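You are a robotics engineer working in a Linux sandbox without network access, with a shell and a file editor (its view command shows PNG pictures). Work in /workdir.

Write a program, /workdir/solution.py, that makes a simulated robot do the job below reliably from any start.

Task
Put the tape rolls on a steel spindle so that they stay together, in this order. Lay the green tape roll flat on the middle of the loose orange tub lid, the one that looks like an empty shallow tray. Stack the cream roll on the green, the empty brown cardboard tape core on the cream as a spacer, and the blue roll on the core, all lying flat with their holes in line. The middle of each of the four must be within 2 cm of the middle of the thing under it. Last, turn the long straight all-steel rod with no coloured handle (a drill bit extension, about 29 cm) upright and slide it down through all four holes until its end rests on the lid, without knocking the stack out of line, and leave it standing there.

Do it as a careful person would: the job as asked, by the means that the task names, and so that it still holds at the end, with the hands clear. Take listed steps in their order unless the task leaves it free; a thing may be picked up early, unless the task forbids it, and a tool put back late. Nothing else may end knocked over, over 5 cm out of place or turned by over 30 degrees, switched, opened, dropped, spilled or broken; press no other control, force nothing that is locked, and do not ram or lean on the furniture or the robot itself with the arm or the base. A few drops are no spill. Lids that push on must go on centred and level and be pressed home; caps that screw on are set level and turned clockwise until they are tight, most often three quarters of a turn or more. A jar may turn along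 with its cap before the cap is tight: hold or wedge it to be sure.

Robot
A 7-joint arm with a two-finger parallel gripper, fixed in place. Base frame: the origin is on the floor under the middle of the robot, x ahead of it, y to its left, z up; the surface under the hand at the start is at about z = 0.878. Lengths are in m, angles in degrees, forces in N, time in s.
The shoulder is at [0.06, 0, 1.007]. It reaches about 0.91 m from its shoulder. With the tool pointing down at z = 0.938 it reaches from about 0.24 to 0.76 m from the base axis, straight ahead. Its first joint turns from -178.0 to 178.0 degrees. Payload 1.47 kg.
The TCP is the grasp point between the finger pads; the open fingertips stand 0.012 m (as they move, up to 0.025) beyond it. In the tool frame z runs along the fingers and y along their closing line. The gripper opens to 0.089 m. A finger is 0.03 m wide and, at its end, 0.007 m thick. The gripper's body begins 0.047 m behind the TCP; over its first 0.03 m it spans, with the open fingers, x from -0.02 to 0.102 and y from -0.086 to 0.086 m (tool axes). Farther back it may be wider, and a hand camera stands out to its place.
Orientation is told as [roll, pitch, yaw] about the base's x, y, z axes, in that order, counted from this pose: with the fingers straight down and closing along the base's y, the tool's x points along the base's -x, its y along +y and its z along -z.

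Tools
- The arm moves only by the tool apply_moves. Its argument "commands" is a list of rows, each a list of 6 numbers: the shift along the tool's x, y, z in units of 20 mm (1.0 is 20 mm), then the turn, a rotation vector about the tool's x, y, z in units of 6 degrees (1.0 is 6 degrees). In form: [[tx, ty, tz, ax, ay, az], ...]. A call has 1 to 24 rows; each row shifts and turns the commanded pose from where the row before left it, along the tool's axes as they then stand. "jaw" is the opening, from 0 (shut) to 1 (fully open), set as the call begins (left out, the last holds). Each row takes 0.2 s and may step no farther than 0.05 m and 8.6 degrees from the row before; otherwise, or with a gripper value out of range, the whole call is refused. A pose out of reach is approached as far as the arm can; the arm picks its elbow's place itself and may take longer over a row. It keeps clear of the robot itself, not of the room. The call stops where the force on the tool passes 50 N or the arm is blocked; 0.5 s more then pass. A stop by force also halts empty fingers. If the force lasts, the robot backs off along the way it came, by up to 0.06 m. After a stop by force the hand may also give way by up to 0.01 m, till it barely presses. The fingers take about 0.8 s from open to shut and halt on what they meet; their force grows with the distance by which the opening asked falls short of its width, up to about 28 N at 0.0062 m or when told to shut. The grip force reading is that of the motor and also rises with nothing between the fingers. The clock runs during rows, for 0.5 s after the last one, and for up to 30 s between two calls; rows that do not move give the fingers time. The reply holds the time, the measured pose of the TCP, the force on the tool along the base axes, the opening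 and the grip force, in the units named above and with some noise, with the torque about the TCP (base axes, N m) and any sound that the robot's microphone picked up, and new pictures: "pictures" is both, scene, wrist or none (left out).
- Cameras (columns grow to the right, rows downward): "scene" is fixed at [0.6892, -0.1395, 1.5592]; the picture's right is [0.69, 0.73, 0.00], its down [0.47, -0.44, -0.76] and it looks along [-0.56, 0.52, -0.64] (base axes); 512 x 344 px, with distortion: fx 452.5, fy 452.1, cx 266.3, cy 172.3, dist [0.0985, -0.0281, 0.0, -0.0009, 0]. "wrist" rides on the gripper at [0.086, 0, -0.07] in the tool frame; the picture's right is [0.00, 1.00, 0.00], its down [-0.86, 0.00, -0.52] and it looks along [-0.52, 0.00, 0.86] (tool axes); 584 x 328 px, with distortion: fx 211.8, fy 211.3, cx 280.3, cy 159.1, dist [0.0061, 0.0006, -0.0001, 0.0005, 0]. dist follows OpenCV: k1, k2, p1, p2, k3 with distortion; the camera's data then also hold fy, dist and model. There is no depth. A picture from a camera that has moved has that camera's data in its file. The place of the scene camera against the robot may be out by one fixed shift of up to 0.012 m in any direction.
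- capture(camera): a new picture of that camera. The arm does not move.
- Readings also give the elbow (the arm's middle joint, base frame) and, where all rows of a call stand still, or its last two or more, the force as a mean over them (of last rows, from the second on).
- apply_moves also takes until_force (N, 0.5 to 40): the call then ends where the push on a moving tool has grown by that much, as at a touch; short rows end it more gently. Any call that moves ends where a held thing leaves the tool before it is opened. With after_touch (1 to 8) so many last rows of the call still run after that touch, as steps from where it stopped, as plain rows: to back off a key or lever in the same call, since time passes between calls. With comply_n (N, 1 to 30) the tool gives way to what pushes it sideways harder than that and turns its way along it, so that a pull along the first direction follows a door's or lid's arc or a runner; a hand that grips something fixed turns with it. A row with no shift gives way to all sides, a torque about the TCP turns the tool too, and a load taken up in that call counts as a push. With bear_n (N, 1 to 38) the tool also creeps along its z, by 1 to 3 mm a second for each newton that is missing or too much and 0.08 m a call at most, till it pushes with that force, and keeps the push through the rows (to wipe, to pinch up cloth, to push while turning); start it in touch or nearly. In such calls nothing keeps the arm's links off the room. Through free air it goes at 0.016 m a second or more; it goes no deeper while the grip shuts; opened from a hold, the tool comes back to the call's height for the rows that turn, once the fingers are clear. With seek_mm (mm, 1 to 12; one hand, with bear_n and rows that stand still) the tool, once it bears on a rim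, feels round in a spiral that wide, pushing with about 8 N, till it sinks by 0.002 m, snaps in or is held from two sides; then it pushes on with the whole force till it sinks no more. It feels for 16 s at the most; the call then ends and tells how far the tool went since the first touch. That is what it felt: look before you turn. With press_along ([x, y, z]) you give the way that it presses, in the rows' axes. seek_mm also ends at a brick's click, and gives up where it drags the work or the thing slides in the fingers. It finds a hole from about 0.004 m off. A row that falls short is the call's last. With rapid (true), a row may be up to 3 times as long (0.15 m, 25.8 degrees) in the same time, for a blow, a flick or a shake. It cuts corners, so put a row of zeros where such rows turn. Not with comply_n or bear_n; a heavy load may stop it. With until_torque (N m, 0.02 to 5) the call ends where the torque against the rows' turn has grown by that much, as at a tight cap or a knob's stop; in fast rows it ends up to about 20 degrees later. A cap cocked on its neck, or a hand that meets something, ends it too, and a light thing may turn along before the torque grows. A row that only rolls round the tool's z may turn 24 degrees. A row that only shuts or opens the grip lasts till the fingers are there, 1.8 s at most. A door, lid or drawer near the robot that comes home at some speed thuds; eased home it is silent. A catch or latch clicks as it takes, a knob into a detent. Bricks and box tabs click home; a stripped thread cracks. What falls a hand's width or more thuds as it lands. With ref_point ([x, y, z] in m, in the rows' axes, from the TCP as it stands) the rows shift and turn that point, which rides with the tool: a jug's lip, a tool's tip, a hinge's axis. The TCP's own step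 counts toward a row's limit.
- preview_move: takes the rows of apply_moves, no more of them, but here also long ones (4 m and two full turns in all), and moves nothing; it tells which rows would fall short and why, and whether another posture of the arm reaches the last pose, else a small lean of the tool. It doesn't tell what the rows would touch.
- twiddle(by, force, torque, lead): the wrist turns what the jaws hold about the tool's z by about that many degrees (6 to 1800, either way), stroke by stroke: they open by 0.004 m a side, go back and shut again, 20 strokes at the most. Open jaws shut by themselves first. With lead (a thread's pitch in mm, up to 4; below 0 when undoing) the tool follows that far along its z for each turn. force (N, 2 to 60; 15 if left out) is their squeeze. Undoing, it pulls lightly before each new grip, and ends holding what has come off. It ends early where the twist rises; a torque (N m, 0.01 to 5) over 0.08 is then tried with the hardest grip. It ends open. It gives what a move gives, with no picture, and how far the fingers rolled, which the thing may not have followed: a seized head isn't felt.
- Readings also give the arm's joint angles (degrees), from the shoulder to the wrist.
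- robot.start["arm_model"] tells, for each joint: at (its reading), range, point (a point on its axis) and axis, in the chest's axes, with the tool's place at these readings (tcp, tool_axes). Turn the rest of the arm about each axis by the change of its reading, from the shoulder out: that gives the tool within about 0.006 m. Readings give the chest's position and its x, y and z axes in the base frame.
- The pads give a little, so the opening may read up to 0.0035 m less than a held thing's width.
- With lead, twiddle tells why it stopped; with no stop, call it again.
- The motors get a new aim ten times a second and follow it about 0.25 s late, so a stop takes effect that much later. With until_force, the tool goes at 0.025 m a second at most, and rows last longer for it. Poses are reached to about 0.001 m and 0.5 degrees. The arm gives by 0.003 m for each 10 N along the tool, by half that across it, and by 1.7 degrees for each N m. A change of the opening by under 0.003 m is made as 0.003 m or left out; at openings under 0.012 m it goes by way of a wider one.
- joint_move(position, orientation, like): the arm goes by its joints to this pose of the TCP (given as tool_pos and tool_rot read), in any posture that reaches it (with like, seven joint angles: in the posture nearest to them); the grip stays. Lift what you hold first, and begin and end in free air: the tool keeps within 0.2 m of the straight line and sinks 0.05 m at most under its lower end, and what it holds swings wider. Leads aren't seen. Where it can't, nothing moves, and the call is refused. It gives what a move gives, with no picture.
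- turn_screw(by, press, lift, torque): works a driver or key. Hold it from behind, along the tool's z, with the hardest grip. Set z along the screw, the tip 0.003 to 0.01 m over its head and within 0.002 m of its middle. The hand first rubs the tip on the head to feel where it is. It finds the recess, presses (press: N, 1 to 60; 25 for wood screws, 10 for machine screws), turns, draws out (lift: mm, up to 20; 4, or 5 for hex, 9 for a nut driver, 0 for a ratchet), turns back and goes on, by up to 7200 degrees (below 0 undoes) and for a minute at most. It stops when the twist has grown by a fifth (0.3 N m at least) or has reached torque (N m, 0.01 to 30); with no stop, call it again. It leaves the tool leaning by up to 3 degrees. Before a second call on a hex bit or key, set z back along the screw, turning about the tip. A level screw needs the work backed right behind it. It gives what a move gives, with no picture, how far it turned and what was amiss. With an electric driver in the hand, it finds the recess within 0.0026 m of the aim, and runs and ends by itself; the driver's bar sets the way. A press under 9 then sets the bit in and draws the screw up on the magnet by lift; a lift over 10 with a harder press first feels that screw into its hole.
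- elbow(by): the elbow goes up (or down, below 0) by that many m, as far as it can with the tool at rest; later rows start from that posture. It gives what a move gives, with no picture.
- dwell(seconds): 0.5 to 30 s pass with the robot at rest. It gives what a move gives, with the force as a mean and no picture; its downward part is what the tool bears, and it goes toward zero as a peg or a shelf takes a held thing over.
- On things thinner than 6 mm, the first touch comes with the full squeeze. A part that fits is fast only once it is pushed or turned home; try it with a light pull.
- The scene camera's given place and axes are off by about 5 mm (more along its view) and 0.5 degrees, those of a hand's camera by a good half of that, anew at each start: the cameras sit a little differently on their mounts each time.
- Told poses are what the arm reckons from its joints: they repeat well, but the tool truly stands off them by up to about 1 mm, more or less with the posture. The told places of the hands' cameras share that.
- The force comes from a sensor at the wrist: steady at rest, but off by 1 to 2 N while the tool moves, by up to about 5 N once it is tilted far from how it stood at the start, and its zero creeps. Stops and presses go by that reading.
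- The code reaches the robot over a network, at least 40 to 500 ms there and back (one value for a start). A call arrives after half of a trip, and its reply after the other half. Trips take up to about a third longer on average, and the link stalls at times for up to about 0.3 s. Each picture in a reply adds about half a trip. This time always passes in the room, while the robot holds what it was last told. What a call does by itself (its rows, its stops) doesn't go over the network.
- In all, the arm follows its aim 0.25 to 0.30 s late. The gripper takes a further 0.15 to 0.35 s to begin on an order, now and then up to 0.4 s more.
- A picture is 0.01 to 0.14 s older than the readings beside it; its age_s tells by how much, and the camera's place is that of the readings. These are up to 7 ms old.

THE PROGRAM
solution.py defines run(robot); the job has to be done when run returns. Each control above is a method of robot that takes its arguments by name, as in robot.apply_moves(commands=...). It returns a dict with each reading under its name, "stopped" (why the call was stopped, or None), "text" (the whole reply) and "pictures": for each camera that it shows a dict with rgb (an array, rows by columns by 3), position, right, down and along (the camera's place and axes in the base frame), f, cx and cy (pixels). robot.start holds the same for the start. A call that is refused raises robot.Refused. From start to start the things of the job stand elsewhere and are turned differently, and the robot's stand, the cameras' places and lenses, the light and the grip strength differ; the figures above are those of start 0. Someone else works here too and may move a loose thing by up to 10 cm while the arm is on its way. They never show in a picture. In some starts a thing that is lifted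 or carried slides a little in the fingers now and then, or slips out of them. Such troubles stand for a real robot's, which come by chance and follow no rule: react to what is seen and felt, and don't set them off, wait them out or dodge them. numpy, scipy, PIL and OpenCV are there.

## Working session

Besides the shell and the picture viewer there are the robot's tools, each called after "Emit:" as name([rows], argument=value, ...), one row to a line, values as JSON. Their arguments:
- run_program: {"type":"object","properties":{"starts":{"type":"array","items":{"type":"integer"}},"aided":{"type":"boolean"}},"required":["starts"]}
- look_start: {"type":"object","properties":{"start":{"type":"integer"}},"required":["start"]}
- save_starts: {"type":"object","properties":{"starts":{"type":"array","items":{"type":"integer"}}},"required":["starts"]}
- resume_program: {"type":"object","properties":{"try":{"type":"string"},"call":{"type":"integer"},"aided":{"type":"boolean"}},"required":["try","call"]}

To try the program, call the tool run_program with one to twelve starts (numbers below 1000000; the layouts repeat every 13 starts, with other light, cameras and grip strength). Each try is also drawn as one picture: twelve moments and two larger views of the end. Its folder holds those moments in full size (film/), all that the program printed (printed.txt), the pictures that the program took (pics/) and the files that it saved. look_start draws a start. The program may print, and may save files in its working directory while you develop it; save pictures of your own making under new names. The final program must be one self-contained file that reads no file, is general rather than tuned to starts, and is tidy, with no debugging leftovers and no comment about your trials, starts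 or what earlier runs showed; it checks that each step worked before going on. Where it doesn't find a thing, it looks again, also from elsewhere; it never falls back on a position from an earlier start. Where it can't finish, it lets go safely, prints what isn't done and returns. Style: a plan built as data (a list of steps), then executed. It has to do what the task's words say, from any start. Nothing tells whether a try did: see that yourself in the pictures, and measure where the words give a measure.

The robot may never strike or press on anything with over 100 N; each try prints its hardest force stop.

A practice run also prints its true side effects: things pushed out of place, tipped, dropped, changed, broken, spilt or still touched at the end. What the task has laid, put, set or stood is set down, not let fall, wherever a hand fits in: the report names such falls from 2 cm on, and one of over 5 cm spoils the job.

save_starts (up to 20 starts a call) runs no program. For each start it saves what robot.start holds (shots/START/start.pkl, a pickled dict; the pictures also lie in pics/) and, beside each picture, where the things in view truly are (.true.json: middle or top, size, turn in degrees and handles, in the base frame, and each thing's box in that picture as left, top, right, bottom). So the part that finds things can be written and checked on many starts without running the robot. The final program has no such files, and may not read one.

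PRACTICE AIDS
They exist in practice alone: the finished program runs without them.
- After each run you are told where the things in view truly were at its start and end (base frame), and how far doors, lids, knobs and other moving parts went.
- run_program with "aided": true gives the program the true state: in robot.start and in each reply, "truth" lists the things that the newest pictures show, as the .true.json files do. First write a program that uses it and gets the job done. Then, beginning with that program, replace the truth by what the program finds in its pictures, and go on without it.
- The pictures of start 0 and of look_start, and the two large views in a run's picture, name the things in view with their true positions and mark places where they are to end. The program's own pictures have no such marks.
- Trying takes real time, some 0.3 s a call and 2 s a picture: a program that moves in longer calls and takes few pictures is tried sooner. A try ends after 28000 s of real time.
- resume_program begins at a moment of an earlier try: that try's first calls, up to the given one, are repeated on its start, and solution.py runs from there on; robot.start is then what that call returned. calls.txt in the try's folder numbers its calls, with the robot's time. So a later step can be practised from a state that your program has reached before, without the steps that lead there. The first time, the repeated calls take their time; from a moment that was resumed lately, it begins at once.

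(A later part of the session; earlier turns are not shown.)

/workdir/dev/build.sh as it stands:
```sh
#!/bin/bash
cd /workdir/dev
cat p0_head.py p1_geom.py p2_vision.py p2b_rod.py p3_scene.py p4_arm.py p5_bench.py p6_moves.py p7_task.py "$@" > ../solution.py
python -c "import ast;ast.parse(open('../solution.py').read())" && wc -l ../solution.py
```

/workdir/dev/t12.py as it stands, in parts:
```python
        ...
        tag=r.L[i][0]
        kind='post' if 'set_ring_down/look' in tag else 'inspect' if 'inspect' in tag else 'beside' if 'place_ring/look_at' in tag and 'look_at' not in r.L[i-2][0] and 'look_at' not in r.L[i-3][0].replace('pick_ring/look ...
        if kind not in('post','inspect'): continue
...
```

Emit:
run_program(starts=[24,25,26,27,28,29], aided=true)

```text
start 24: the program crashed; ended at 0 s after 0 calls; force stops 0; side effects: none; picture: runs/012_start24/film.png
truly, at the start (base frame, m): tape roll middle [0.396, 0.17, 0.916], turned 45.0 degrees; tub lid middle [0.304, 0.29, 0.903], turned 135.0 degrees; tape roll middle [0.162, 0.34, 0.909], turned -54.0 degrees; spent tape roll middle [0.49, 0.277, 0.916], turned 45.0 degrees; tape roll middle [0.559, 0.431, 0.922], turned 45.0 degrees; drill bit extension middle [0.379, 0.448, 0.904], turned 22.0 degrees; water bottle cap middle [0.104, 0.459, 1.095], turned 65.0 degrees; water bottle middle [0.104, 0.458, 0.992], turned 65.0 degrees
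truly, at the end (base frame, m): tape roll middle [0.396, 0.17, 0.916], turned 45.0 degrees; tub lid middle [0.304, 0.29, 0.903], turned 135.0 degrees; tape roll middle [0.162, 0.34, 0.909], turned -54.0 degrees; spent tape roll middle [0.49, 0.277, 0.916], turned 45.0 degrees; tape roll middle [0.559, 0.431, 0.922], turned 45.0 degrees; drill bit extension middle [0.379, 0.448, 0.904], turned 22.0 degrees; water bottle cap middle [0.104, 0.459, 1.095], turned 65.0 degrees; water bottle middle [0.104, 0.458, 0.992], turned 65.0 degrees
Traceback (most recent call last):
  File "solution.py", line 1669, in run
    try: _run(spy)
         ~~~~^^^^^
  File "solution.py", line 1620, in run
    step.do(bench, *step.things)
    ~~~~~~~^^^^^^^^^^^^^^^^^^^^^
  File "solution.py", line 1106, in survey
    scene = arm.photograph("scene")
  File "solution.py", line 825, in photograph
    self.call("apply_moves", commands=[[0.0] * 6], pictures=camera)
    ~~~~~~~~~^^^^^^^^^^^^^^^^^^^^^^^^^^^^^^^^^^^^^^^^^^^^^^^^^^^^^^
  File "solution.py", line 767, in call
    self.reply = getattr(self.robot, control)(**arguments)
                 ~~~~~~~~~~~~~~~~~~~~~~~~~~~~^^^^^^^^^^^^^
  File "solution.py", line 1712, in g
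    if name=='apply_moves' and todo and 'bench' in fr['run'].f_locals.keys()|{'bench'}:
                                                   ~~~~~~~~~~~~~~~~~~~~~~~~~^~~~~~~~~~
TypeError: unsupported operand type(s) for |: 'list' and 'set'

start 25: the program crashed; ended at 0 s after 0 calls; force stops 0; side effects: none; picture: runs/012_start25/film.png
truly, at the start (base frame, m): tape roll middle [0.457, 0.107, 0.916], turned 142.0 degrees; tub lid middle [0.339, 0.255, 0.903], turned 135.0 degrees; tape roll middle [0.219, 0.346, 0.909], turned 45.0 degrees; spent tape roll middle [0.525, 0.242, 0.916], turned 45.0 degrees; tape roll middle [0.594, 0.396, 0.922], turned 45.0 degrees; drill bit extension middle [0.415, 0.413, 0.904], turned 22.0 degrees; water bottle cap middle [0.14, 0.423, 1.095], turned 65.0 degrees; water bottle middle [0.14, 0.423, 0.992], turned 65.0 degrees; small mixing paddle middle [0.225, 0.507, 0.909], turned -39.0 degrees; half sandpaper sheet middle [0.081, 0.605, 0.975], its own corners [[0.082, 0.498, 0.975], [0.185, 0.633, 0.975], [0.081, 0.712, 0.976], [-0.022, 0.576, 0.975]], 100% lying open; patch compound tub middle [0.089, 0.612, 0.926], turned 49.0 degrees
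truly, at the end (base frame, m): tape roll middle [0.457, 0.107, 0.916], turned 142.0 degrees; tub lid middle [0.339, 0.255, 0.903], turned 135.0 degrees; tape roll middle [0.219, 0.346, 0.909], turned 45.0 degrees; spent tape roll middle [0.525, 0.242, 0.916], turned 45.0 degrees; tape roll middle [0.594, 0.396, 0.922], turned 45.0 degrees; drill bit extension middle [0.415, 0.413, 0.904], turned 22.0 degrees; water bottle cap middle [0.14, 0.423, 1.095], turned 65.0 degrees; water bottle middle [0.14, 0.423, 0.992], turned 65.0 degrees; small mixing paddle middle [0.225, 0.507, 0.909], turned -39.0 degrees; half sandpaper sheet middle [0.081, 0.605, 0.975], its own corners [[0.082, 0.498, 0.975], [0.185, 0.633, 0.975], [0.081, 0.712, 0.976], [-0.022, 0.576, 0.975]], 100% lying open; patch compound tub middle [0.089, 0.612, 0.926], turned 49.0 degrees
Traceback (most recent call last):
  File "solution.py", line 1669, in run
    try: _run(spy)
         ~~~~^^^^^
  File "solution.py", line 1620, in run
    step.do(bench, *step.things)
    ~~~~~~~^^^^^^^^^^^^^^^^^^^^^
  File "solution.py", line 1106, in survey
    scene = arm.photograph("scene")
  File "solution.py", line 825, in photograph
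    self.call("apply_moves", commands=[[0.0] * 6], pictures=camera)
    ~~~~~~~~~^^^^^^^^^^^^^^^^^^^^^^^^^^^^^^^^^^^^^^^^^^^^^^^^^^^^^^
  File "solution.py", line 767, in call
    self.reply = getattr(self.robot, control)(**arguments)
                 ~~~~~~~~~~~~~~~~~~~~~~~~~~~~^^^^^^^^^^^^^
  File "solution.py", line 1712, in g
    if name=='apply_moves' and todo and 'bench' in fr['run'].f_locals.keys()|{'bench'}:
                                                   ~~~~~~~~~~~~~~~~~~~~~~~~~^~~~~~~~~~
TypeError: unsupported operand type(s) for |: 'list' and 'set'

start 26: the program crashed; ended at 0 s after 0 calls; force stops 0; side effects: none; picture: runs/012_start26/film.png
truly, at the start (base frame, m): tape roll middle [0.325, 0.17, 0.916], turned 45.0 degrees; tub lid middle [0.233, 0.29, 0.903], turned 135.0 degrees; tape roll middle [0.123, 0.369, 0.909], turned 53.0 degrees; spent tape roll middle [0.419, 0.277, 0.916], turned 45.0 degrees; tape roll middle [0.488, 0.431, 0.922], turned 45.0 degrees; drill bit extension middle [0.309, 0.448, 0.904], turned 22.0 degrees; nail set middle [0.569, 0.336, 0.905], turned -17.0 degrees; spray bottle trigger middle [0.687, 0.131, 0.982], turned to -0.0 degrees (shut 0.0, open 24.0); sandpaper pack middle [0.571, -0.006, 0.882], turned 43.0 degrees; hose swivel middle [0.612, 0.399, 0.913], turned 25.0 degrees; water bottle cap middle [0.033, 0.459, 1.095], turned 65.0 degrees; spare cabinet panel middle [0.398, 0.504, 0.888], turned 44.0 degrees
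truly, at the end (base frame, m): tape roll middle [0.325, 0.17, 0.916], turned 45.0 degrees; tub lid middle [0.233, 0.29, 0.903], turned 135.0 degrees; tape roll middle [0.123, 0.369, 0.909], turned 53.0 degrees; spent tape roll middle [0.419, 0.277, 0.916], turned 45.0 degrees; tape roll middle [0.488, 0.431, 0.922], turned 45.0 degrees; drill bit extension middle [0.309, 0.448, 0.904], turned 22.0 degrees; nail set middle [0.569, 0.336, 0.905], turned -17.0 degrees; spray bottle trigger middle [0.687, 0.131, 0.982], turned to -0.0 degrees (shut 0.0, open 24.0); sandpaper pack middle [0.571, -0.006, 0.882], turned 43.0 degrees; hose swivel middle [0.612, 0.399, 0.913], turned 25.0 degrees; water bottle cap middle [0.033, 0.459, 1.095], turned 65.0 degrees; spare cabinet panel middle [0.398, 0.504, 0.888], turned 44.0 degrees
truly, parts that move: spray bottle trigger turns from 0 (shut) to 24 (open) degrees: -0 at the start, -0 to -0 on the way, -0 at the end
Traceback (most recent call last):
  File "solution.py", line 1669, in run
    try: _run(spy)
         ~~~~^^^^^
  File "solution.py", line 1620, in run
    step.do(bench, *step.things)
    ~~~~~~~^^^^^^^^^^^^^^^^^^^^^
  File "solution.py", line 1106, in survey
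    scene = arm.photograph("scene")
  File "solution.py", line 825, in photograph
    self.call("apply_moves", commands=[[0.0] * 6], pictures=camera)
    ~~~~~~~~~^^^^^^^^^^^^^^^^^^^^^^^^^^^^^^^^^^^^^^^^^^^^^^^^^^^^^^
  File "solution.py", line 767, in call
    self.reply = getattr(self.robot, control)(**arguments)
                 ~~~~~~~~~~~~~~~~~~~~~~~~~~~~^^^^^^^^^^^^^
  File "solution.py", line 1712, in g
    if name=='apply_moves' and todo and 'bench' in fr['run'].f_locals.keys()|{'bench'}:
                                                   ~~~~~~~~~~~~~~~~~~~~~~~~~^~~~~~~~~~
TypeError: unsupported operand type(s) for |: 'list' and 'set'

start 27: the program crashed; ended at 0 s after 0 calls; force stops 0; side effects: none; picture: runs/012_start27/film.png
truly, at the start (base frame, m): tape roll middle [0.361, 0.205, 0.916], turned 45.0 degrees; tub lid middle [0.269, 0.325, 0.903], turned 135.0 degrees; tape roll middle [0.188, 0.44, 0.909], turned -140.0 degrees; spent tape roll middle [0.455, 0.313, 0.916], turned 45.0 degrees; tape roll middle [0.523, 0.467, 0.922], turned 45.0 degrees; drill bit extension middle [0.344, 0.484, 0.904], turned 22.0 degrees; water bottle cap middle [0.069, 0.494, 1.095], turned 65.0 degrees; water bottle middle [0.069, 0.494, 0.992], turned 65.0 degrees; spare cabinet panel middle [0.434, 0.539, 0.888], turned 44.0 degrees; small mixing paddle middle [0.154, 0.578, 0.909], turned -39.0 degrees; nail set middle [0.605, 0.371, 0.905], turned -17.0 degrees
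truly, at the end (base frame, m): tape roll middle [0.361, 0.205, 0.916], turned 45.0 degrees; tub lid middle [0.269, 0.325, 0.903], turned 135.0 degrees; tape roll middle [0.188, 0.44, 0.909], turned -140.0 degrees; spent tape roll middle [0.455, 0.313, 0.916], turned 45.0 degrees; tape roll middle [0.523, 0.467, 0.922], turned 45.0 degrees; drill bit extension middle [0.344, 0.484, 0.904], turned 22.0 degrees; water bottle cap middle [0.069, 0.494, 1.095], turned 65.0 degrees; water bottle middle [0.069, 0.494, 0.992], turned 65.0 degrees; spare cabinet panel middle [0.434, 0.539, 0.888], turned 44.0 degrees; small mixing paddle middle [0.154, 0.578, 0.909], turned -39.0 degrees; nail set middle [0.605, 0.371, 0.905], turned -17.0 degrees
Traceback (most recent call last):
  File "solution.py", line 1669, in run
    try: _run(spy)
         ~~~~^^^^^
  File "solution.py", line 1620, in run
    step.do(bench, *step.things)
    ~~~~~~~^^^^^^^^^^^^^^^^^^^^^
  File "solution.py", line 1106, in survey
    scene = arm.photograph("scene")
  File "solution.py", line 825, in photograph
    self.call("apply_moves", commands=[[0.0] * 6], pictures=camera)
    ~~~~~~~~~^^^^^^^^^^^^^^^^^^^^^^^^^^^^^^^^^^^^^^^^^^^^^^^^^^^^^^
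  File "solution.py", line 767, in call
    self.reply = getattr(self.robot, control)(**arguments)
                 ~~~~~~~~~~~~~~~~~~~~~~~~~~~~^^^^^^^^^^^^^
  File "solution.py", line 1712, in g
    if name=='apply_moves' and todo and 'bench' in fr['run'].f_locals.keys()|{'bench'}:
                                                   ~~~~~~~~~~~~~~~~~~~~~~~~~^~~~~~~~~~
TypeError: unsupported operand type(s) for |: 'list' and 'set'

start 28: the program crashed; ended at 0 s after 0 calls; force stops 0; side effects: none; picture: runs/012_start28/film.png
truly, at the start (base frame, m): tape roll middle [0.431, 0.205, 0.916], turned 45.0 degrees; tub lid middle [0.304, 0.28, 0.903], turned 136.0 degrees; tape roll middle [0.219, 0.417, 0.909], turned 45.0 degrees; spent tape roll middle [0.525, 0.313, 0.916], turned 45.0 degrees; tape roll middle [0.594, 0.467, 0.922], turned 45.0 degrees; drill bit extension middle [0.415, 0.484, 0.904], turned 22.0 degrees; sandpaper pack middle [0.677, 0.03, 0.882], turned 43.0 degrees
truly, at the end (base frame, m): tape roll middle [0.431, 0.205, 0.916], turned 45.0 degrees; tub lid middle [0.304, 0.28, 0.903], turned 136.0 degrees; tape roll middle [0.219, 0.417, 0.909], turned 45.0 degrees; spent tape roll middle [0.525, 0.313, 0.916], turned 45.0 degrees; tape roll middle [0.594, 0.467, 0.922], turned 45.0 degrees; drill bit extension middle [0.415, 0.484, 0.904], turned 22.0 degrees; sandpaper pack middle [0.677, 0.03, 0.882], turned 43.0 degrees
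Traceback (most recent call last):
  File "solution.py", line 1669, in run
    try: _run(spy)
         ~~~~^^^^^
  File "solution.py", line 1620, in run
    step.do(bench, *step.things)
    ~~~~~~~^^^^^^^^^^^^^^^^^^^^^
  File "solution.py", line 1106, in survey
    scene = arm.photograph("scene")
  File "solution.py", line 825, in photograph
    self.call("apply_moves", commands=[[0.0] * 6], pictures=camera)
    ~~~~~~~~~^^^^^^^^^^^^^^^^^^^^^^^^^^^^^^^^^^^^^^^^^^^^^^^^^^^^^^
  File "solution.py", line 767, in call
    self.reply = getattr(self.robot, control)(**arguments)
                 ~~~~~~~~~~~~~~~~~~~~~~~~~~~~^^^^^^^^^^^^^
  File "solution.py", line 1712, in g
    if name=='apply_moves' and todo and 'bench' in fr['run'].f_locals.keys()|{'bench'}:
                                                   ~~~~~~~~~~~~~~~~~~~~~~~~~^~~~~~~~~~
TypeError: unsupported operand type(s) for |: 'list' and 'set'

start 29: the program crashed; ended at 0 s after 0 calls; force stops 0; side effects: none; picture: runs/012_start29/film.png
truly, at the start (base frame, m): tape roll middle [0.396, 0.24, 0.916], turned 45.0 degrees; tub lid middle [0.304, 0.361, 0.903], turned 135.0 degrees; tape roll middle [0.17, 0.413, 0.909], turned 138.0 degrees; spent tape roll middle [0.49, 0.348, 0.916], turned 45.0 degrees; tape roll middle [0.559, 0.502, 0.922], turned 45.0 degrees; drill bit extension middle [0.379, 0.519, 0.904], turned 22.0 degrees; water bottle cap middle [0.104, 0.529, 1.095], turned 65.0 degrees; water bottle middle [0.104, 0.529, 0.992], turned 65.0 degrees; nail set middle [0.64, 0.407, 0.905], turned -17.0 degrees; spare cabinet panel middle [0.469, 0.575, 0.888], turned 44.0 degrees; small mixing paddle middle [0.189, 0.613, 0.909], turned -39.0 degrees
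truly, at the end (base frame, m): tape roll middle [0.396, 0.24, 0.916], turned 45.0 degrees; tub lid middle [0.304, 0.361, 0.903], turned 135.0 degrees; tape roll middle [0.17, 0.413, 0.909], turned 138.0 degrees; spent tape roll middle [0.49, 0.348, 0.916], turned 45.0 degrees; tape roll middle [0.559, 0.502, 0.922], turned 45.0 degrees; drill bit extension middle [0.379, 0.519, 0.904], turned 22.0 degrees; water bottle cap middle [0.104, 0.529, 1.095], turned 65.0 degrees; water bottle middle [0.104, 0.529, 0.992], turned 65.0 degrees; nail set middle [0.64, 0.407, 0.905], turned -17.0 degrees; spare cabinet panel middle [0.469, 0.575, 0.888], turned 44.0 degrees; small mixing paddle middle [0.189, 0.613, 0.909], turned -39.0 degrees
Traceback (most recent call last):
  File "solution.py", line 1669, in run
    try: _run(spy)
         ~~~~^^^^^
  File "solution.py", line 1620, in run
    step.do(bench, *step.things)
    ~~~~~~~^^^^^^^^^^^^^^^^^^^^^
  File "solution.py", line 1106, in survey
    scene = arm.photograph("scene")
  File "solution.py", line 825, in photograph
    self.call("apply_moves", commands=[[0.0] * 6], pictures=camera)
    ~~~~~~~~~^^^^^^^^^^^^^^^^^^^^^^^^^^^^^^^^^^^^^^^^^^^^^^^^^^^^^^
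  File "solution.py", line 767, in call
    self.reply = getattr(self.robot, control)(**arguments)
                 ~~~~~~~~~~~~~~~~~~~~~~~~~~~~^^^^^^^^^^^^^
  File "solution.py", line 1712, in g
    if name=='apply_moves' and todo and 'bench' in fr['run'].f_locals.keys()|{'bench'}:
                                                   ~~~~~~~~~~~~~~~~~~~~~~~~~^~~~~~~~~~
TypeError: unsupported operand type(s) for |: 'list' and 'set'
```

```bash
cd /workdir/dev; sed -i "s/ and 'bench' in fr\['run'\].f_locals.keys()|{'bench'}:/:/" mkinj.py
python mkinj.py "{24:[('drop','green','place_ring',1,0.5),('drop','blue','place_ring',1,0.5)],25:[('drop','cream','place_ring',1,0.8),('drop','rod','stand_rod',1,0.3)],26:[('drop','core','place_ring',2,0.7)],27:[('drop','blue','place_ring',2,0.5)],28:[('belief','lid','place_ring','green',(0.05,0.06,20)),('belief','rod','pick_rod',None,(0.06,-0.04,15)),('drop','rod','lower',1,0.3)],29:[('belief','lid','place_ring','core',(-0.05,0.05,0)),('drop','rod','stand_rod',3,0.6)]}"; ./build.sh dbg.py inj.py; tail -32 ../solution.py | head -18
```

```text
1731 ../solution.py
_go=Spy.__getattr__
_state={}
def _frames():
    import sys
    f=sys._getframe(); out={}
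    while f: out.setdefault(f.f_code.co_name,f); f=f.f_back
    return out
def _inj(self,name):
    go=_go(self,name)
    def g(**kw):
        todo=_state.setdefault('todo',[list(x) for x in _PLAN.get(round(self.start['pictures']['scene']['f'],2),[])])
        fr=_frames()
        if name=='apply_moves' and todo:
            kind,thing,where,nth,share=todo[0]
            b=next((f.f_locals['bench'] for f in fr.values() if 'bench' in f.f_locals),None)
            if kind=='drop' and b and b.held==thing and where in fr and (np.linalg.norm(np.array(kw['commands'])[:,:3],axis=1).sum()>4.5 or np.linalg.norm(np.array(kw['commands'])[:,3:],axis=1).sum()>8):
                todo[0][3]-=1
                if nth==1:
```

Emit:
run_program(starts=[24], aided=true)

```text
start 24: the program ran to its end; ended at 306 s after 176 calls; force stops 0; side effects: none; picture: runs/013_start24/film.png
truly, at the start (base frame, m): tape roll middle [0.396, 0.17, 0.916], turned 45.0 degrees; tub lid middle [0.304, 0.29, 0.903], turned 135.0 degrees; tape roll middle [0.162, 0.34, 0.909], turned -54.0 degrees; spent tape roll middle [0.49, 0.277, 0.916], turned 45.0 degrees; tape roll middle [0.559, 0.431, 0.922], turned 45.0 degrees; drill bit extension middle [0.379, 0.448, 0.904], turned 22.0 degrees; water bottle cap middle [0.104, 0.459, 1.095], turned 65.0 degrees; water bottle middle [0.104, 0.458, 0.992], turned 65.0 degrees
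truly, at the end (base frame, m): tape roll middle [0.305, 0.288, 0.927], turned 53.0 degrees; tub lid middle [0.303, 0.29, 0.903], turned 135.0 degrees; tape roll middle [0.307, 0.29, 0.957], turned 13.0 degrees; spent tape roll middle [0.308, 0.291, 0.987], turned 55.0 degrees; tape roll middle [0.307, 0.293, 1.029], turned 50.0 degrees; drill bit extension middle [0.31, 0.29, 1.046], turned -130.0 degrees; nail set middle [0.64, 0.336, 0.905], turned -17.0 degrees; spray bottle trigger middle [0.758, 0.131, 0.982], turned to -0.0 degrees (shut 0.0, open 24.0); sandpaper pack middle [0.642, -0.006, 0.882], turned 43.0 degrees; hose swivel middle [0.682, 0.4, 0.913], turned 25.0 degrees; spare cabinet panel middle [0.469, 0.504, 0.888], turned 44.0 degrees; nut driver middle [0.658, 0.495, 0.908], turned 31.0 degrees; water bottle cap middle [0.104, 0.459, 1.095], turned 65.0 degrees
truly, parts that move: spray bottle trigger turns from 0 (shut) to 24 (open) degrees: -0 at the start, -0 to -0 on the way, -0 at the end
lay the green roll on the lid: the move ended early: the held thing left the tool
stack the blue roll on the core: the move ended early: the held thing left the tool
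Done.
```

Emit:
run_program(starts=[25,26,27,28,29], aided=true)

```text
start 25: the program ran to its end; ended at 355 s after 197 calls; force stops 0; side effects: none; picture: runs/014_start25/film.png
truly, at the start (base frame, m): tape roll middle [0.457, 0.107, 0.916], turned 142.0 degrees; tub lid middle [0.339, 0.255, 0.903], turned 135.0 degrees; tape roll middle [0.219, 0.346, 0.909], turned 45.0 degrees; spent tape roll middle [0.525, 0.242, 0.916], turned 45.0 degrees; tape roll middle [0.594, 0.396, 0.922], turned 45.0 degrees; drill bit extension middle [0.415, 0.413, 0.904], turned 22.0 degrees; water bottle cap middle [0.14, 0.423, 1.095], turned 65.0 degrees; water bottle middle [0.14, 0.423, 0.992], turned 65.0 degrees; small mixing paddle middle [0.225, 0.507, 0.909], turned -39.0 degrees; half sandpaper sheet middle [0.081, 0.605, 0.975], its own corners [[0.082, 0.498, 0.975], [0.185, 0.633, 0.975], [0.081, 0.712, 0.976], [-0.022, 0.576, 0.975]], 100% lying open; patch compound tub middle [0.089, 0.612, 0.926], turned 49.0 degrees
truly, at the end (base frame, m): tape roll middle [0.341, 0.256, 0.927], turned -137.0 degrees; tub lid middle [0.34, 0.255, 0.903], turned 135.0 degrees; tape roll middle [0.342, 0.256, 0.957], turned 43.0 degrees; spent tape roll middle [0.344, 0.256, 0.987], turned 103.0 degrees; tape roll middle [0.343, 0.255, 1.029], turned 46.0 degrees; drill bit extension middle [0.344, 0.252, 1.046], turned -139.0 degrees; nail set middle [0.675, 0.3, 0.905], turned -17.0 degrees; sandpaper pack middle [0.677, -0.041, 0.882], turned 43.0 degrees; spray bottle trigger middle [0.793, 0.096, 0.982], turned to -0.0 degrees (shut 0.0, open 24.0); hose swivel middle [0.718, 0.364, 0.913], turned 25.0 degrees; spare cabinet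 panel middle [0.504, 0.469, 0.888], turned 44.0 degrees; water bottle cap middle [0.14, 0.423, 1.095], turned 65.0 degrees
truly, parts that move: spray bottle trigger turns from 0 (shut) to 24 (open) degrees: -0 at the start, -0 to -0 on the way, -0 at the end
stack the cream roll on the green: the move ended early: the held thing left the tool
stack the core on the cream roll: the core is not where it was
stand the rod in the holes: the move ended early: the held thing left the tool
stand the rod in the holes: the rod is not where it was
stand the rod in the holes: the rod is not where it was
Done.

start 26: the program ran to its end; ended at 264 s after 141 calls; force stops 0; side effects: none; picture: runs/014_start26/film.png
truly, at the start (base frame, m): tape roll middle [0.325, 0.17, 0.916], turned 45.0 degrees; tub lid middle [0.233, 0.29, 0.903], turned 135.0 degrees; tape roll middle [0.123, 0.369, 0.909], turned 53.0 degrees; spent tape roll middle [0.419, 0.277, 0.916], turned 45.0 degrees; tape roll middle [0.488, 0.431, 0.922], turned 45.0 degrees; drill bit extension middle [0.309, 0.448, 0.904], turned 22.0 degrees; nail set middle [0.569, 0.336, 0.905], turned -17.0 degrees; spray bottle trigger middle [0.687, 0.131, 0.982], turned to -0.0 degrees (shut 0.0, open 24.0); sandpaper pack middle [0.571, -0.006, 0.882], turned 43.0 degrees; hose swivel middle [0.612, 0.399, 0.913], turned 25.0 degrees; water bottle cap middle [0.033, 0.459, 1.095], turned 65.0 degrees; spare cabinet panel middle [0.398, 0.504, 0.888], turned 44.0 degrees
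truly, at the end (base frame, m): tape roll middle [0.232, 0.289, 0.927], turned 66.0 degrees; tub lid middle [0.233, 0.291, 0.903], turned 135.0 degrees; tape roll middle [0.235, 0.288, 0.957], turned 108.0 degrees; spent tape roll middle [0.238, 0.289, 0.987], turned 91.0 degrees; tape roll middle [0.239, 0.287, 1.029], turned -1.0 degrees; drill bit extension middle [0.241, 0.286, 1.046], turned -137.0 degrees; nail set middle [0.569, 0.336, 0.905], turned -17.0 degrees; spray bottle trigger middle [0.687, 0.131, 0.982], turned to -0.0 degrees (shut 0.0, open 24.0); sandpaper pack middle [0.571, -0.006, 0.882], turned 43.0 degrees; hose swivel middle [0.612, 0.399, 0.913], turned 25.0 degrees; spare cabinet panel middle [0.398, 0.504, 0.888], turned 44.0 degrees; nut driver middle [0.587, 0.495, 0.908], turned 31.0 degrees; spray bottle middle [0.72, 0.14, 0.887], turned -165.0 degrees; water bottle cap middle [0.033, 0.459, 1.095], turned 65.0 degrees; spray gun extension middle [0.648, 0.507, 0.919], turned 33.0 degrees
truly, parts that move: spray bottle trigger turns from 0 (shut) to 24 (open) degrees: -0 at the start, -0 to -0 on the way, -0 at the end
stack the core on the cream roll: the move ended early: the held thing left the tool
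Done.

start 27: the program ran to its end; ended at 221 s after 123 calls; force stops 0; side effects: tape core on the floor; tape core doesn't lie flat; tape roll doesn't lie flat; picture: runs/014_start27/film.png
truly, at the start (base frame, m): tape roll middle [0.361, 0.205, 0.916], turned 45.0 degrees; tub lid middle [0.269, 0.325, 0.903], turned 135.0 degrees; tape roll middle [0.188, 0.44, 0.909], turned -140.0 degrees; spent tape roll middle [0.455, 0.313, 0.916], turned 45.0 degrees; tape roll middle [0.523, 0.467, 0.922], turned 45.0 degrees; drill bit extension middle [0.344, 0.484, 0.904], turned 22.0 degrees; water bottle cap middle [0.069, 0.494, 1.095], turned 65.0 degrees; water bottle middle [0.069, 0.494, 0.992], turned 65.0 degrees; spare cabinet panel middle [0.434, 0.539, 0.888], turned 44.0 degrees; small mixing paddle middle [0.154, 0.578, 0.909], turned -39.0 degrees; nail set middle [0.605, 0.371, 0.905], turned -17.0 degrees
truly, at the end (base frame, m): tape roll middle [0.271, 0.318, 0.927], turned 90.0 degrees; tub lid middle [0.272, 0.323, 0.903], turned 132.0 degrees; tape roll middle [0.263, 0.3, 0.957], turned -173.0 degrees; tape roll middle [0.326, 0.354, 0.96], turned 80.0 degrees; drill bit extension middle [0.344, 0.484, 0.904], turned 22.0 degrees; water bottle cap middle [0.069, 0.494, 1.095], turned 65.0 degrees; water bottle middle [0.069, 0.494, 0.992], turned 65.0 degrees; spare cabinet panel middle [0.434, 0.539, 0.888], turned 44.0 degrees; small mixing paddle middle [0.154, 0.578, 0.909], turned -39.0 degrees; nail set middle [0.605, 0.371, 0.905], turned -17.0 degrees
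truly, parts that move: spray bottle trigger turns from 0 (shut) to 24 (open) degrees: -0 at the start, -0 to -0 on the way, -0 at the end
stack the blue roll on the core: the move ended early: the held thing left the tool
stack the cream roll on the green: the core is no longer here
stack the cream roll on the green: there is no room to take the blue roll
stack the cream roll on the green: there is no room to take the blue roll
stack the cream roll on the green: there is no room to take the blue roll
stack the cream roll on the green: there is no room to take the blue roll
stack the cream roll on the green: there is no room to take the blue roll
Not done: stack the cream roll on the green; stack the core on the cream roll; stack the blue roll on the core; stand the rod in the holes

start 28: the program ran to its end; ended at 320 s after 143 calls; force stops 0; side effects: none; picture: runs/014_start28/film.png
truly, at the start (base frame, m): tape roll middle [0.431, 0.205, 0.916], turned 45.0 degrees; tub lid middle [0.304, 0.28, 0.903], turned 136.0 degrees; tape roll middle [0.219, 0.417, 0.909], turned 45.0 degrees; spent tape roll middle [0.525, 0.313, 0.916], turned 45.0 degrees; tape roll middle [0.594, 0.467, 0.922], turned 45.0 degrees; drill bit extension middle [0.415, 0.484, 0.904], turned 22.0 degrees; sandpaper pack middle [0.677, 0.03, 0.882], turned 43.0 degrees
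truly, at the end (base frame, m): tape roll middle [0.304, 0.28, 0.927], turned 56.0 degrees; tub lid middle [0.305, 0.281, 0.903], turned 136.0 degrees; tape roll middle [0.306, 0.281, 0.957], turned 21.0 degrees; spent tape roll middle [0.306, 0.282, 0.987], turned 58.0 degrees; tape roll middle [0.305, 0.282, 1.029], turned 48.0 degrees; drill bit extension middle [0.3, 0.285, 1.046], turned -131.0 degrees; nail set middle [0.675, 0.371, 0.905], turned -17.0 degrees; hose swivel middle [0.718, 0.435, 0.913], turned 25.0 degrees; spare cabinet panel middle [0.504, 0.539, 0.888], turned 44.0 degrees
truly, parts that move: spray bottle trigger turns from 0 (shut) to 24 (open) degrees: -0 at the start, -0 to -0 on the way, -0 at the end; grey caulking gun trigger turns from 0 (shut) to 26 (open) degrees: -0 at the start, -0 to -0 on the way, -0 at the end
lay the green roll on the lid: injected
lay the green roll on the lid: the lid is not where it was
stand the rod in the holes: injected
stand the rod in the holes: the rod is not where it was
stand the rod in the holes: the move ended early: the held thing left the tool
Done.

start 29: the program ran to its end; ended at 1383 s after 623 calls; force stops 0; side effects: none; picture: runs/014_start29/film.png
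truly, at the start (base frame, m): tape roll middle [0.396, 0.24, 0.916], turned 45.0 degrees; tub lid middle [0.304, 0.361, 0.903], turned 135.0 degrees; tape roll middle [0.17, 0.413, 0.909], turned 138.0 degrees; spent tape roll middle [0.49, 0.348, 0.916], turned 45.0 degrees; tape roll middle [0.559, 0.502, 0.922], turned 45.0 degrees; drill bit extension middle [0.379, 0.519, 0.904], turned 22.0 degrees; water bottle cap middle [0.104, 0.529, 1.095], turned 65.0 degrees; water bottle middle [0.104, 0.529, 0.992], turned 65.0 degrees; nail set middle [0.64, 0.407, 0.905], turned -17.0 degrees; spare cabinet panel middle [0.469, 0.575, 0.888], turned 44.0 degrees; small mixing paddle middle [0.189, 0.613, 0.909], turned -39.0 degrees
truly, at the end (base frame, m): tape roll middle [0.305, 0.363, 0.927], turned 44.0 degrees; tub lid middle [0.305, 0.362, 0.903], turned 136.0 degrees; tape roll middle [0.305, 0.363, 0.957], turned 172.0 degrees; spent tape roll middle [0.307, 0.363, 0.987], turned 29.0 degrees; tape roll middle [0.307, 0.361, 1.029], turned 56.0 degrees; drill bit extension middle [0.386, 0.308, 1.043], turned -124.0 degrees; water bottle cap middle [0.104, 0.53, 1.095], turned 65.0 degrees; water bottle middle [0.104, 0.529, 0.992], turned 65.0 degrees; half sandpaper sheet middle [0.046, 0.711, 0.975], its own corners [[0.047, 0.604, 0.975], [0.149, 0.739, 0.975], [0.045, 0.818, 0.976], [-0.057, 0.682, 0.975]], 100% lying open; small mixing paddle middle [0.189, 0.613, 0.909], turned -39.0 degrees; patch compound tub middle [0.053, 0.718, 0.926], turned 49.0 degrees
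truly, parts that move: spray bottle trigger turns from 0 (shut) to 24 (open) degrees: -0 at the start, -0 to -0 on the way, -0 at the end; grey caulking gun trigger turns from 0 (shut) to 26 (open) degrees: -0 at the start, -0 to -0 on the way, -0 at the end
stack the core on the cream roll: injected
stack the core on the cream roll: the cream roll is not where it was
stack the cream roll on the green: the green roll is not where it was
stand the rod in the holes: the move ended early: the held thing left the tool
stand the rod in the holes: the rod is not found
stand the rod in the holes: the way is out of reach
stand the rod in the holes: the arm fell short of its goal
stand the rod in the holes: the way is out of reach
stand the rod in the holes: the arm fell short of its goal
stand the rod in the holes: the way is out of reach
Not done: stand the rod in the holes
```

View /workdir/runs/014_start27/film.png

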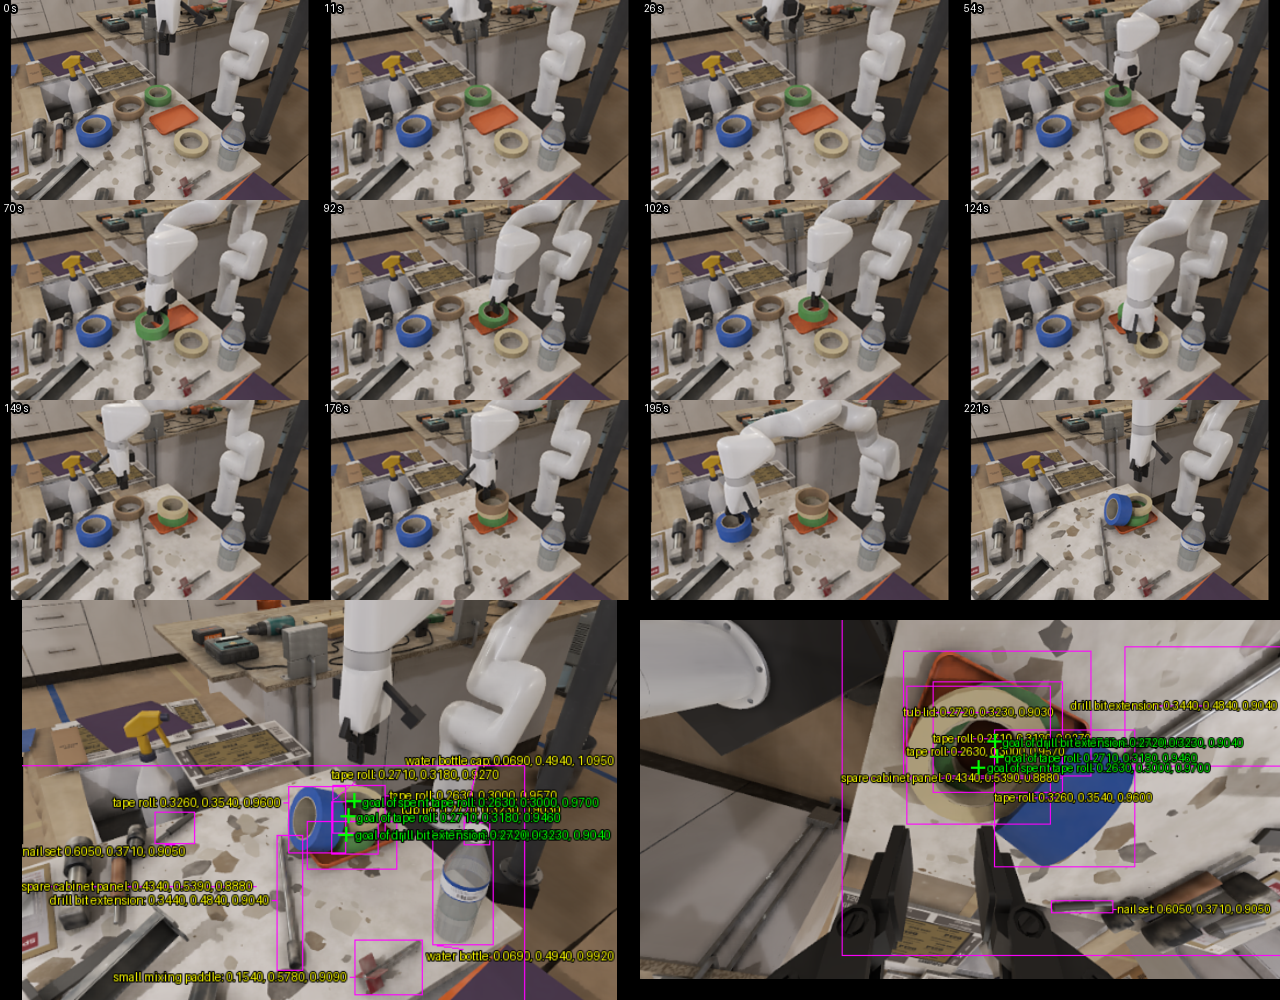

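```bash
cd /workdir/runs; sed -n '/=== DROP/,$p' 014_start25/trace.txt | sed -n '/DROP rod/,$p' | grep -v "covered\|options\|still" | cut -c1-120 | sed 's/stand_rod\///; s/ F .*//' | head -60; echo; sed -n '/=== DROP/,$p' 014_start29/trace.txt | grep -B6 ">>>" | cut -c1-190 | sed 's/stand_rod\///'| head -50
```

```text
=== DROP rod
#146 travel 246.1 [0.4368, 0.3245, 1.0791] [-0.3, 0.1, 152.4]
     * true rod [0.405, 0.338, 0.904] 62.0 1
#147 travel 247.7 [0.4368, 0.3245, 1.0791] [-0.3, 0.1, 152.4]
>>> stand the rod in the holes: the move ended early: the held thing left the tool
#148 recover 250.3 [0.4368, 0.3245, 1.0791] [-0.3, 0.1, 152.4]
#149 recover/inspect_stack/go_and_look/travel 251.4 [0.4371, 0.3245, 1.0854] [-0.3, 0.1, 152.4]
#150 recover/inspect_stack/go_and_look/travel 256.9 [0.4658, 0.1182, 1.1168] [0.3, 62.1, -47.9]
#151 recover/inspect_stack/go_and_look/look 257.7 [0.4657, 0.118, 1.117] [0.2, 62.1, -48.0]
#152 find_rod/go_and_look/travel 259.5 [0.4657, 0.118, 1.1249] [0.1, 62.1, -47.5]
#153 find_rod/go_and_look/travel 261.9 [0.3701, 0.3003, 1.2487] [0.0, 14.8, -53.2]
#154 find_rod/go_and_look/look 262.7 [0.37, 0.3004, 1.2483] [0.0, 14.9, -53.1]
#155 find_rod/go_and_look/travel 266.7 [0.3928, 0.3271, 1.0772] [-0.2, 19.9, -118.1]
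#156 find_rod/go_and_look/look 267.5 [0.3923, 0.3274, 1.0771] [-0.2, 19.9, -118.0]
     rod 0.89 rod [0.4044 0.3416 0.9052] tilt 0.0 err [-0.6  3.6  1.2] true tilt 1 152.0
#157 pick_rod/travel 271.1 [0.48, 0.3018, 1.0257] [0.1, 0.1, 151.7]
#158 pick_rod/look 271.9 [0.4798, 0.3019, 1.0255] [0.1, 0.2, 151.9]
     rod 0.59 rod [0.3971 0.3194 0.9052] tilt 0.0 err [ -7.9 -18.6   1.2] true tilt 1 -28.0
>>> stand the rod in the holes: the rod is not where it was
#159 find_rod/go_and_look/travel 273.1 [0.48, 0.302, 1.0319] [0.1, 0.2, 151.9]
#160 find_rod/go_and_look/travel 278.2 [0.3696, 0.2987, 1.2498] [0.2, 15.2, -53.1]
#161 find_rod/go_and_look/look 279.0 [0.3693, 0.2989, 1.2497] [0.2, 15.2, -53.2]
#162 find_rod/go_and_look/travel 283.0 [0.3926, 0.3271, 1.0764] [0.1, 19.9, -117.5]
#163 find_rod/go_and_look/look 283.8 [0.3924, 0.3274, 1.0763] [0.1, 19.9, -117.4]
     rod 0.88 rod [0.4044 0.3416 0.9052] tilt 0.0 err [-0.6  3.6  1.2] true tilt 1 152.0
#164 pick_rod/travel 287.4 [0.4796, 0.3007, 1.0246] [0.0, -0.1, 151.7]
#165 pick_rod/look 288.2 [0.4793, 0.3007, 1.0246] [-0.1, -0.1, 151.8]
     rod 0.60 rod [0.3962 0.3198 0.9052] tilt 0.0 err [ -8.8 -18.2   1.2] true tilt 1 -28.0
>>> stand the rod in the holes: the rod is not where it was
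#166 find_rod/go_and_look/travel 289.4 [0.4794, 0.3011, 1.0324] [-0.1, 0.0, 151.8]
#167 find_rod/go_and_look/travel 294.4 [0.3696, 0.301, 1.2489] [-0.1, 15.2, -52.8]
#168 find_rod/go_and_look/look 295.2 [0.3696, 0.3011, 1.2487] [-0.2, 15.2, -52.9]
#169 find_rod/go_and_look/travel 299.2 [0.3935, 0.3266, 1.0767] [0.2, 20.0, -117.9]
#170 find_rod/go_and_look/look 300.0 [0.3934, 0.3264, 1.0768] [0.0, 20.0, -117.9]
     rod 0.89 rod [0.4044 0.3416 0.9052] tilt 0.0 err [-0.6  3.6  1.2] true tilt 1 152.0
#171 pick_rod/travel 303.6 [0.4796, 0.3012, 1.0254] [0.1, 0.1, 151.8]
#172 pick_rod/look 304.4 [0.4793, 0.3014, 1.0255] [0.0, 0.1, 152.0]
     rod 0.72 rod [0.3966 0.3355 0.9052] tilt 0.0 err [-8.4 -2.5  1.2] true tilt 1 151.6
#173 pick_rod 306.1 [0.475, 0.293, 0.9751] [0.1, 0.1, 151.5]
#174 pick_rod/look 306.9 [0.475, 0.293, 0.975] [0.0, 0.1, 151.5]
     rod 0.75 rod [0.3933 0.3441 0.9052] tilt 0.0 err [-11.7   6.1   1.2] true tilt 1 151.6
#175 pick_rod 308.0 [0.4776, 0.2987, 0.9754] [0.1, 0.1, 151.5]
#176 pick_rod 310.4 [0.4777, 0.2988, 0.9369] [0.0, -0.4, 151.5]
#177 pick_rod/feel_for_table 313.2 [0.4779, 0.2982, 0.9232] [0.0, -0.2, 151.5]
#178 pick_rod 314.3 [0.4776, 0.2995, 0.9251] [0.0, 0.4, 152.0]
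#179 pick_rod/take 315.3 [0.4779, 0.2982, 0.9247] [0.0, -0.2, 151.4]
#180 pick_rod/take/grip 316.9 [0.4779, 0.2983, 0.9247] [0.0, -0.2, 151.4]
#181 pick_rod/take 318.1 [0.478, 0.2977, 0.9405] [-0.1, -0.2, 151.5]
     * true rod [0.405, 0.337, 0.92] 61.0 1
#182 pick_rod/look_at_load/look 318.9 [0.4779, 0.2976, 0.9396] [0.0, -0.2, 151.5]
#183 travel 320.9 [0.478, 0.298, 1.0495] [0.0, -0.2, 151.5]
     * true rod [0.405, 0.337, 1.029] 61.0 1
#184 travel 326.4 [0.457, 0.1286, 1.1572] [-0.2, -0.1, -48.2]
     * true rod [0.512, 0.067, 1.136] -138.0 1
#185 travel 329.7 [0.4572, 0.1283, 1.1572] [25.5, 90.0, -22.4]
     * true rod [0.444, 0.143, 1.074] -138.0 90
#186 look_at_load/look 330.5 [0.4572, 0.1283, 1.1569] [92.7, 89.5, 44.8]
     measure True blue [0.3437 0.2546 1.0293] tilt 0.0 err [ 0.7 -0.4  0.3] true tilt 0
#187 travel 332.3 [0.4569, 0.1283, 1.1679] [88.0, 89.5, 40.1]
     * true rod [0.444, 0.144, 1.085] -138.0 90

=== DROP rod
#203 travel 361.0 [0.4036, 0.295, 1.2566] [159.8, 89.7, 125.6] F [-1.1, -1.3, -0.8] w 0.0165 0.0 q [14, 23, -4, 76, 82, 135, -104]  ['heard: thud']
     * true rod [0.386, 0.309, 1.043] -124.0 89
#204 travel 362.5 [0.4036, 0.295, 1.2566] [159.6, 89.7, 125.4] F [-1.1, -1.4, -0.8] w 0.0 22.8 q [14, 23, -4, 76, 82, 135, -104]  
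>>> stand the rod in the holes: the move ended early: the held thing left the tool
--
     * true sandpaper pack [0.642, 0.065, 0.882] 43.0 0
     * true sandpaper pack [0.856, -0.099, 0.882] 40.0 0
#301 find_rod/go_and_look/look 596.1 [0.5102, 0.0643, 1.0749] [-0.1, 20.0, 43.9] F [-1.0, -0.5, -0.5] w 0.0888 0.0 q [23, 10, -10, 85, -9, 101, 148]  
     * true sandpaper pack [0.642, 0.065, 0.882] 43.0 0
     * true sandpaper pack [0.856, -0.099, 0.882] 40.0 0
     rod 0.54 rod [0.4982 0.0463 0.9043] tilt 0.0 err [ 112.2 -261.7 -138.7] true tilt 90 -48.8
>>> stand the rod in the holes: the rod is not found
--
     options 18 [1.1697 1.1857 1.1857 1.1857]
#352 find_rod/go_and_look/travel 720.2 [0.3265, 0.5044, 1.084] [-0.1, 19.7, 7.9] F [-1.1, -0.6, -0.4] w 0.0888 0.0 q [35, 44, 48, 44, -14, 111, -116]  
#353 find_rod/go_and_look/travel 722.9 [0.0856, 0.4746, 1.2483] [0.1, 15.1, -9.1] F [-1.2, -0.4, -0.5] w 0.0888 0.1 q [39, 16, 56, 57, 1, 110, -78]  
#354 find_rod/go_and_look/look 723.7 [0.0856, 0.4745, 1.2482] [0.1, 15.2, -9.1] F [-1.1, -0.4, -0.4] w 0.0888 0.0 q [38, 16, 56, 57, 1, 110, -78]  
     still blue True 1.0 108 [-2.6  1.9  1.2]
     options 18 [1.1999 1.2159 1.2159 1.2159]
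>>> stand the rod in the holes: the way is out of reach
--
#434 find_rod/go_and_look/travel 918.2 [0.5375, 0.2303, 1.0752] [0.1, 20.0, -42.1] F [-1.2, -1.2, -0.6] w 0.0888 0.2 q [-126, -27, 128, 73, 36, 103, -131]  
#435 find_rod/go_and_look/look 919.0 [0.5376, 0.2304, 1.0751] [0.0, 20.0, -42.1] F [-1.2, -1.2, -0.6] w 0.0888 0.2 q [-126, -27, 128, 73, 36, 103, -131]  
     rod 0.57 rod [0.5379 0.2686 0.9043] tilt 0.0 err [ 151.9  -39.4 -138.7] true tilt 90 -136.0
     options 18 [1.2387 1.2462 1.2539 1.2557]
#436 find_rod/go_and_look/travel 920.8 [0.538, 0.2312, 1.1563] [0.0, 19.9, -42.2] F [-1.5, -1.3, -0.8] w 0.0888 0.0 q [-138, -33, 130, 48, 43, 120, -126]  
#437 find_rod/go_and_look/travel 925.7 [-0.0506, 0.4583, 1.2521] [-0.1, 15.0, -157.7] F [-1.1, -1.2, -0.7] w 0.0888 0.1 q [-56, -10, 166, 58, -13, 111, 82]  
>>> stand the rod in the holes: the arm fell short of its goal
--
     still blue True 1.0 110 [-2.8  1.7  1.1]
     options 17 [1.1996 1.2156 1.2156 1.2156]
#488 find_rod/go_and_look/travel 1051.9 [0.1006, 0.6548, 1.1513] [0.2, 19.9, -37.9] F [-0.4, -1.6, -0.6] w 0.0888 0.0 q [-94, -49, 146, 20, 46, 105, -62]  
#489 find_rod/go_and_look/look 1053.0 [0.1004, 0.6546, 1.1514] [0.1, 19.9, -37.9] F [-0.6, -1.5, -0.7] w 0.0888 0.0 q [-94, -49, 146, 20, 46, 105, -62]  
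     rod 0.11 rod [0.0398 0.6339 0.9043] tilt 0.0 err [-346.2  325.9 -138.7] true tilt 90 -126.8
     options 18 [1.1515 1.1674 1.1674 1.1674]
>>> stand the rod in the holes: the way is out of reach
--
#570 find_rod/go_and_look/travel 1253.2 [0.5322, 0.2237, 1.0757] [-0.1, 20.1, -42.2] F [-0.8, -1.6, -0.1] w 0.0888 0.1 q [-124, -26, 126, 75, 35, 103, -132]  
#571 find_rod/go_and_look/look 1254.1 [0.5321, 0.2239, 1.0756] [-0.1, 20.1, -42.3] F [-0.7, -1.2, -0.3] w 0.0888 0.1 q [-124, -26, 126, 76, 35, 103, -132]  
     rod 0.55 rod [0.5348 0.2647 0.9043] tilt 0.0 err [ 148.8  -43.3 -138.7] true tilt 90 44.0
     options 18 [1.2356 1.2393 1.2446 1.2524]
#572 find_rod/go_and_look/travel 1255.9 [0.5318, 0.2241, 1.1566] [-0.1, 20.0, -42.3] F [-0.6, -1.3, -0.8] w 0.0888 0.1 q [-135, -31, 127, 52, 42, 119, -127]  
#573 find_rod/go_and_look/travel 1260.9 [-0.051, 0.4593, 1.249] [-0.1, 14.9, -157.8] F [-0.6, -1.0, -0.5] w 0.0888 0.0 q [-62, -10, 172, 58, -14, 111, 83]  
>>> stand the rod in the holes: the arm fell short of its goal
--
     options 18 [1.1698 1.1858 1.1858 1.1858]
#621 find_rod/go_and_look/travel 1379.0 [0.3268, 0.5067, 1.0839] [0.0, 20.1, 8.0] F [-0.7, -0.9, -0.9] w 0.0888 0.1 q [-114, -42, 153, 40, 33, 116, -135]  
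#622 find_rod/go_and_look/travel 1381.8 [0.0856, 0.4739, 1.2479] [0.0, 14.9, -9.3] F [-0.4, -0.9, -0.6] w 0.0888 0.1 q [-76, -13, 145, 56, 24, 114, -91]  
#623 find_rod/go_and_look/look 1382.7 [0.0859, 0.4741, 1.2476] [0.0, 14.9, -9.3] F [-0.5, -1.1, -0.4] w 0.0888 0.0 q [-76, -13, 145, 56, 24, 114, -91]  
```

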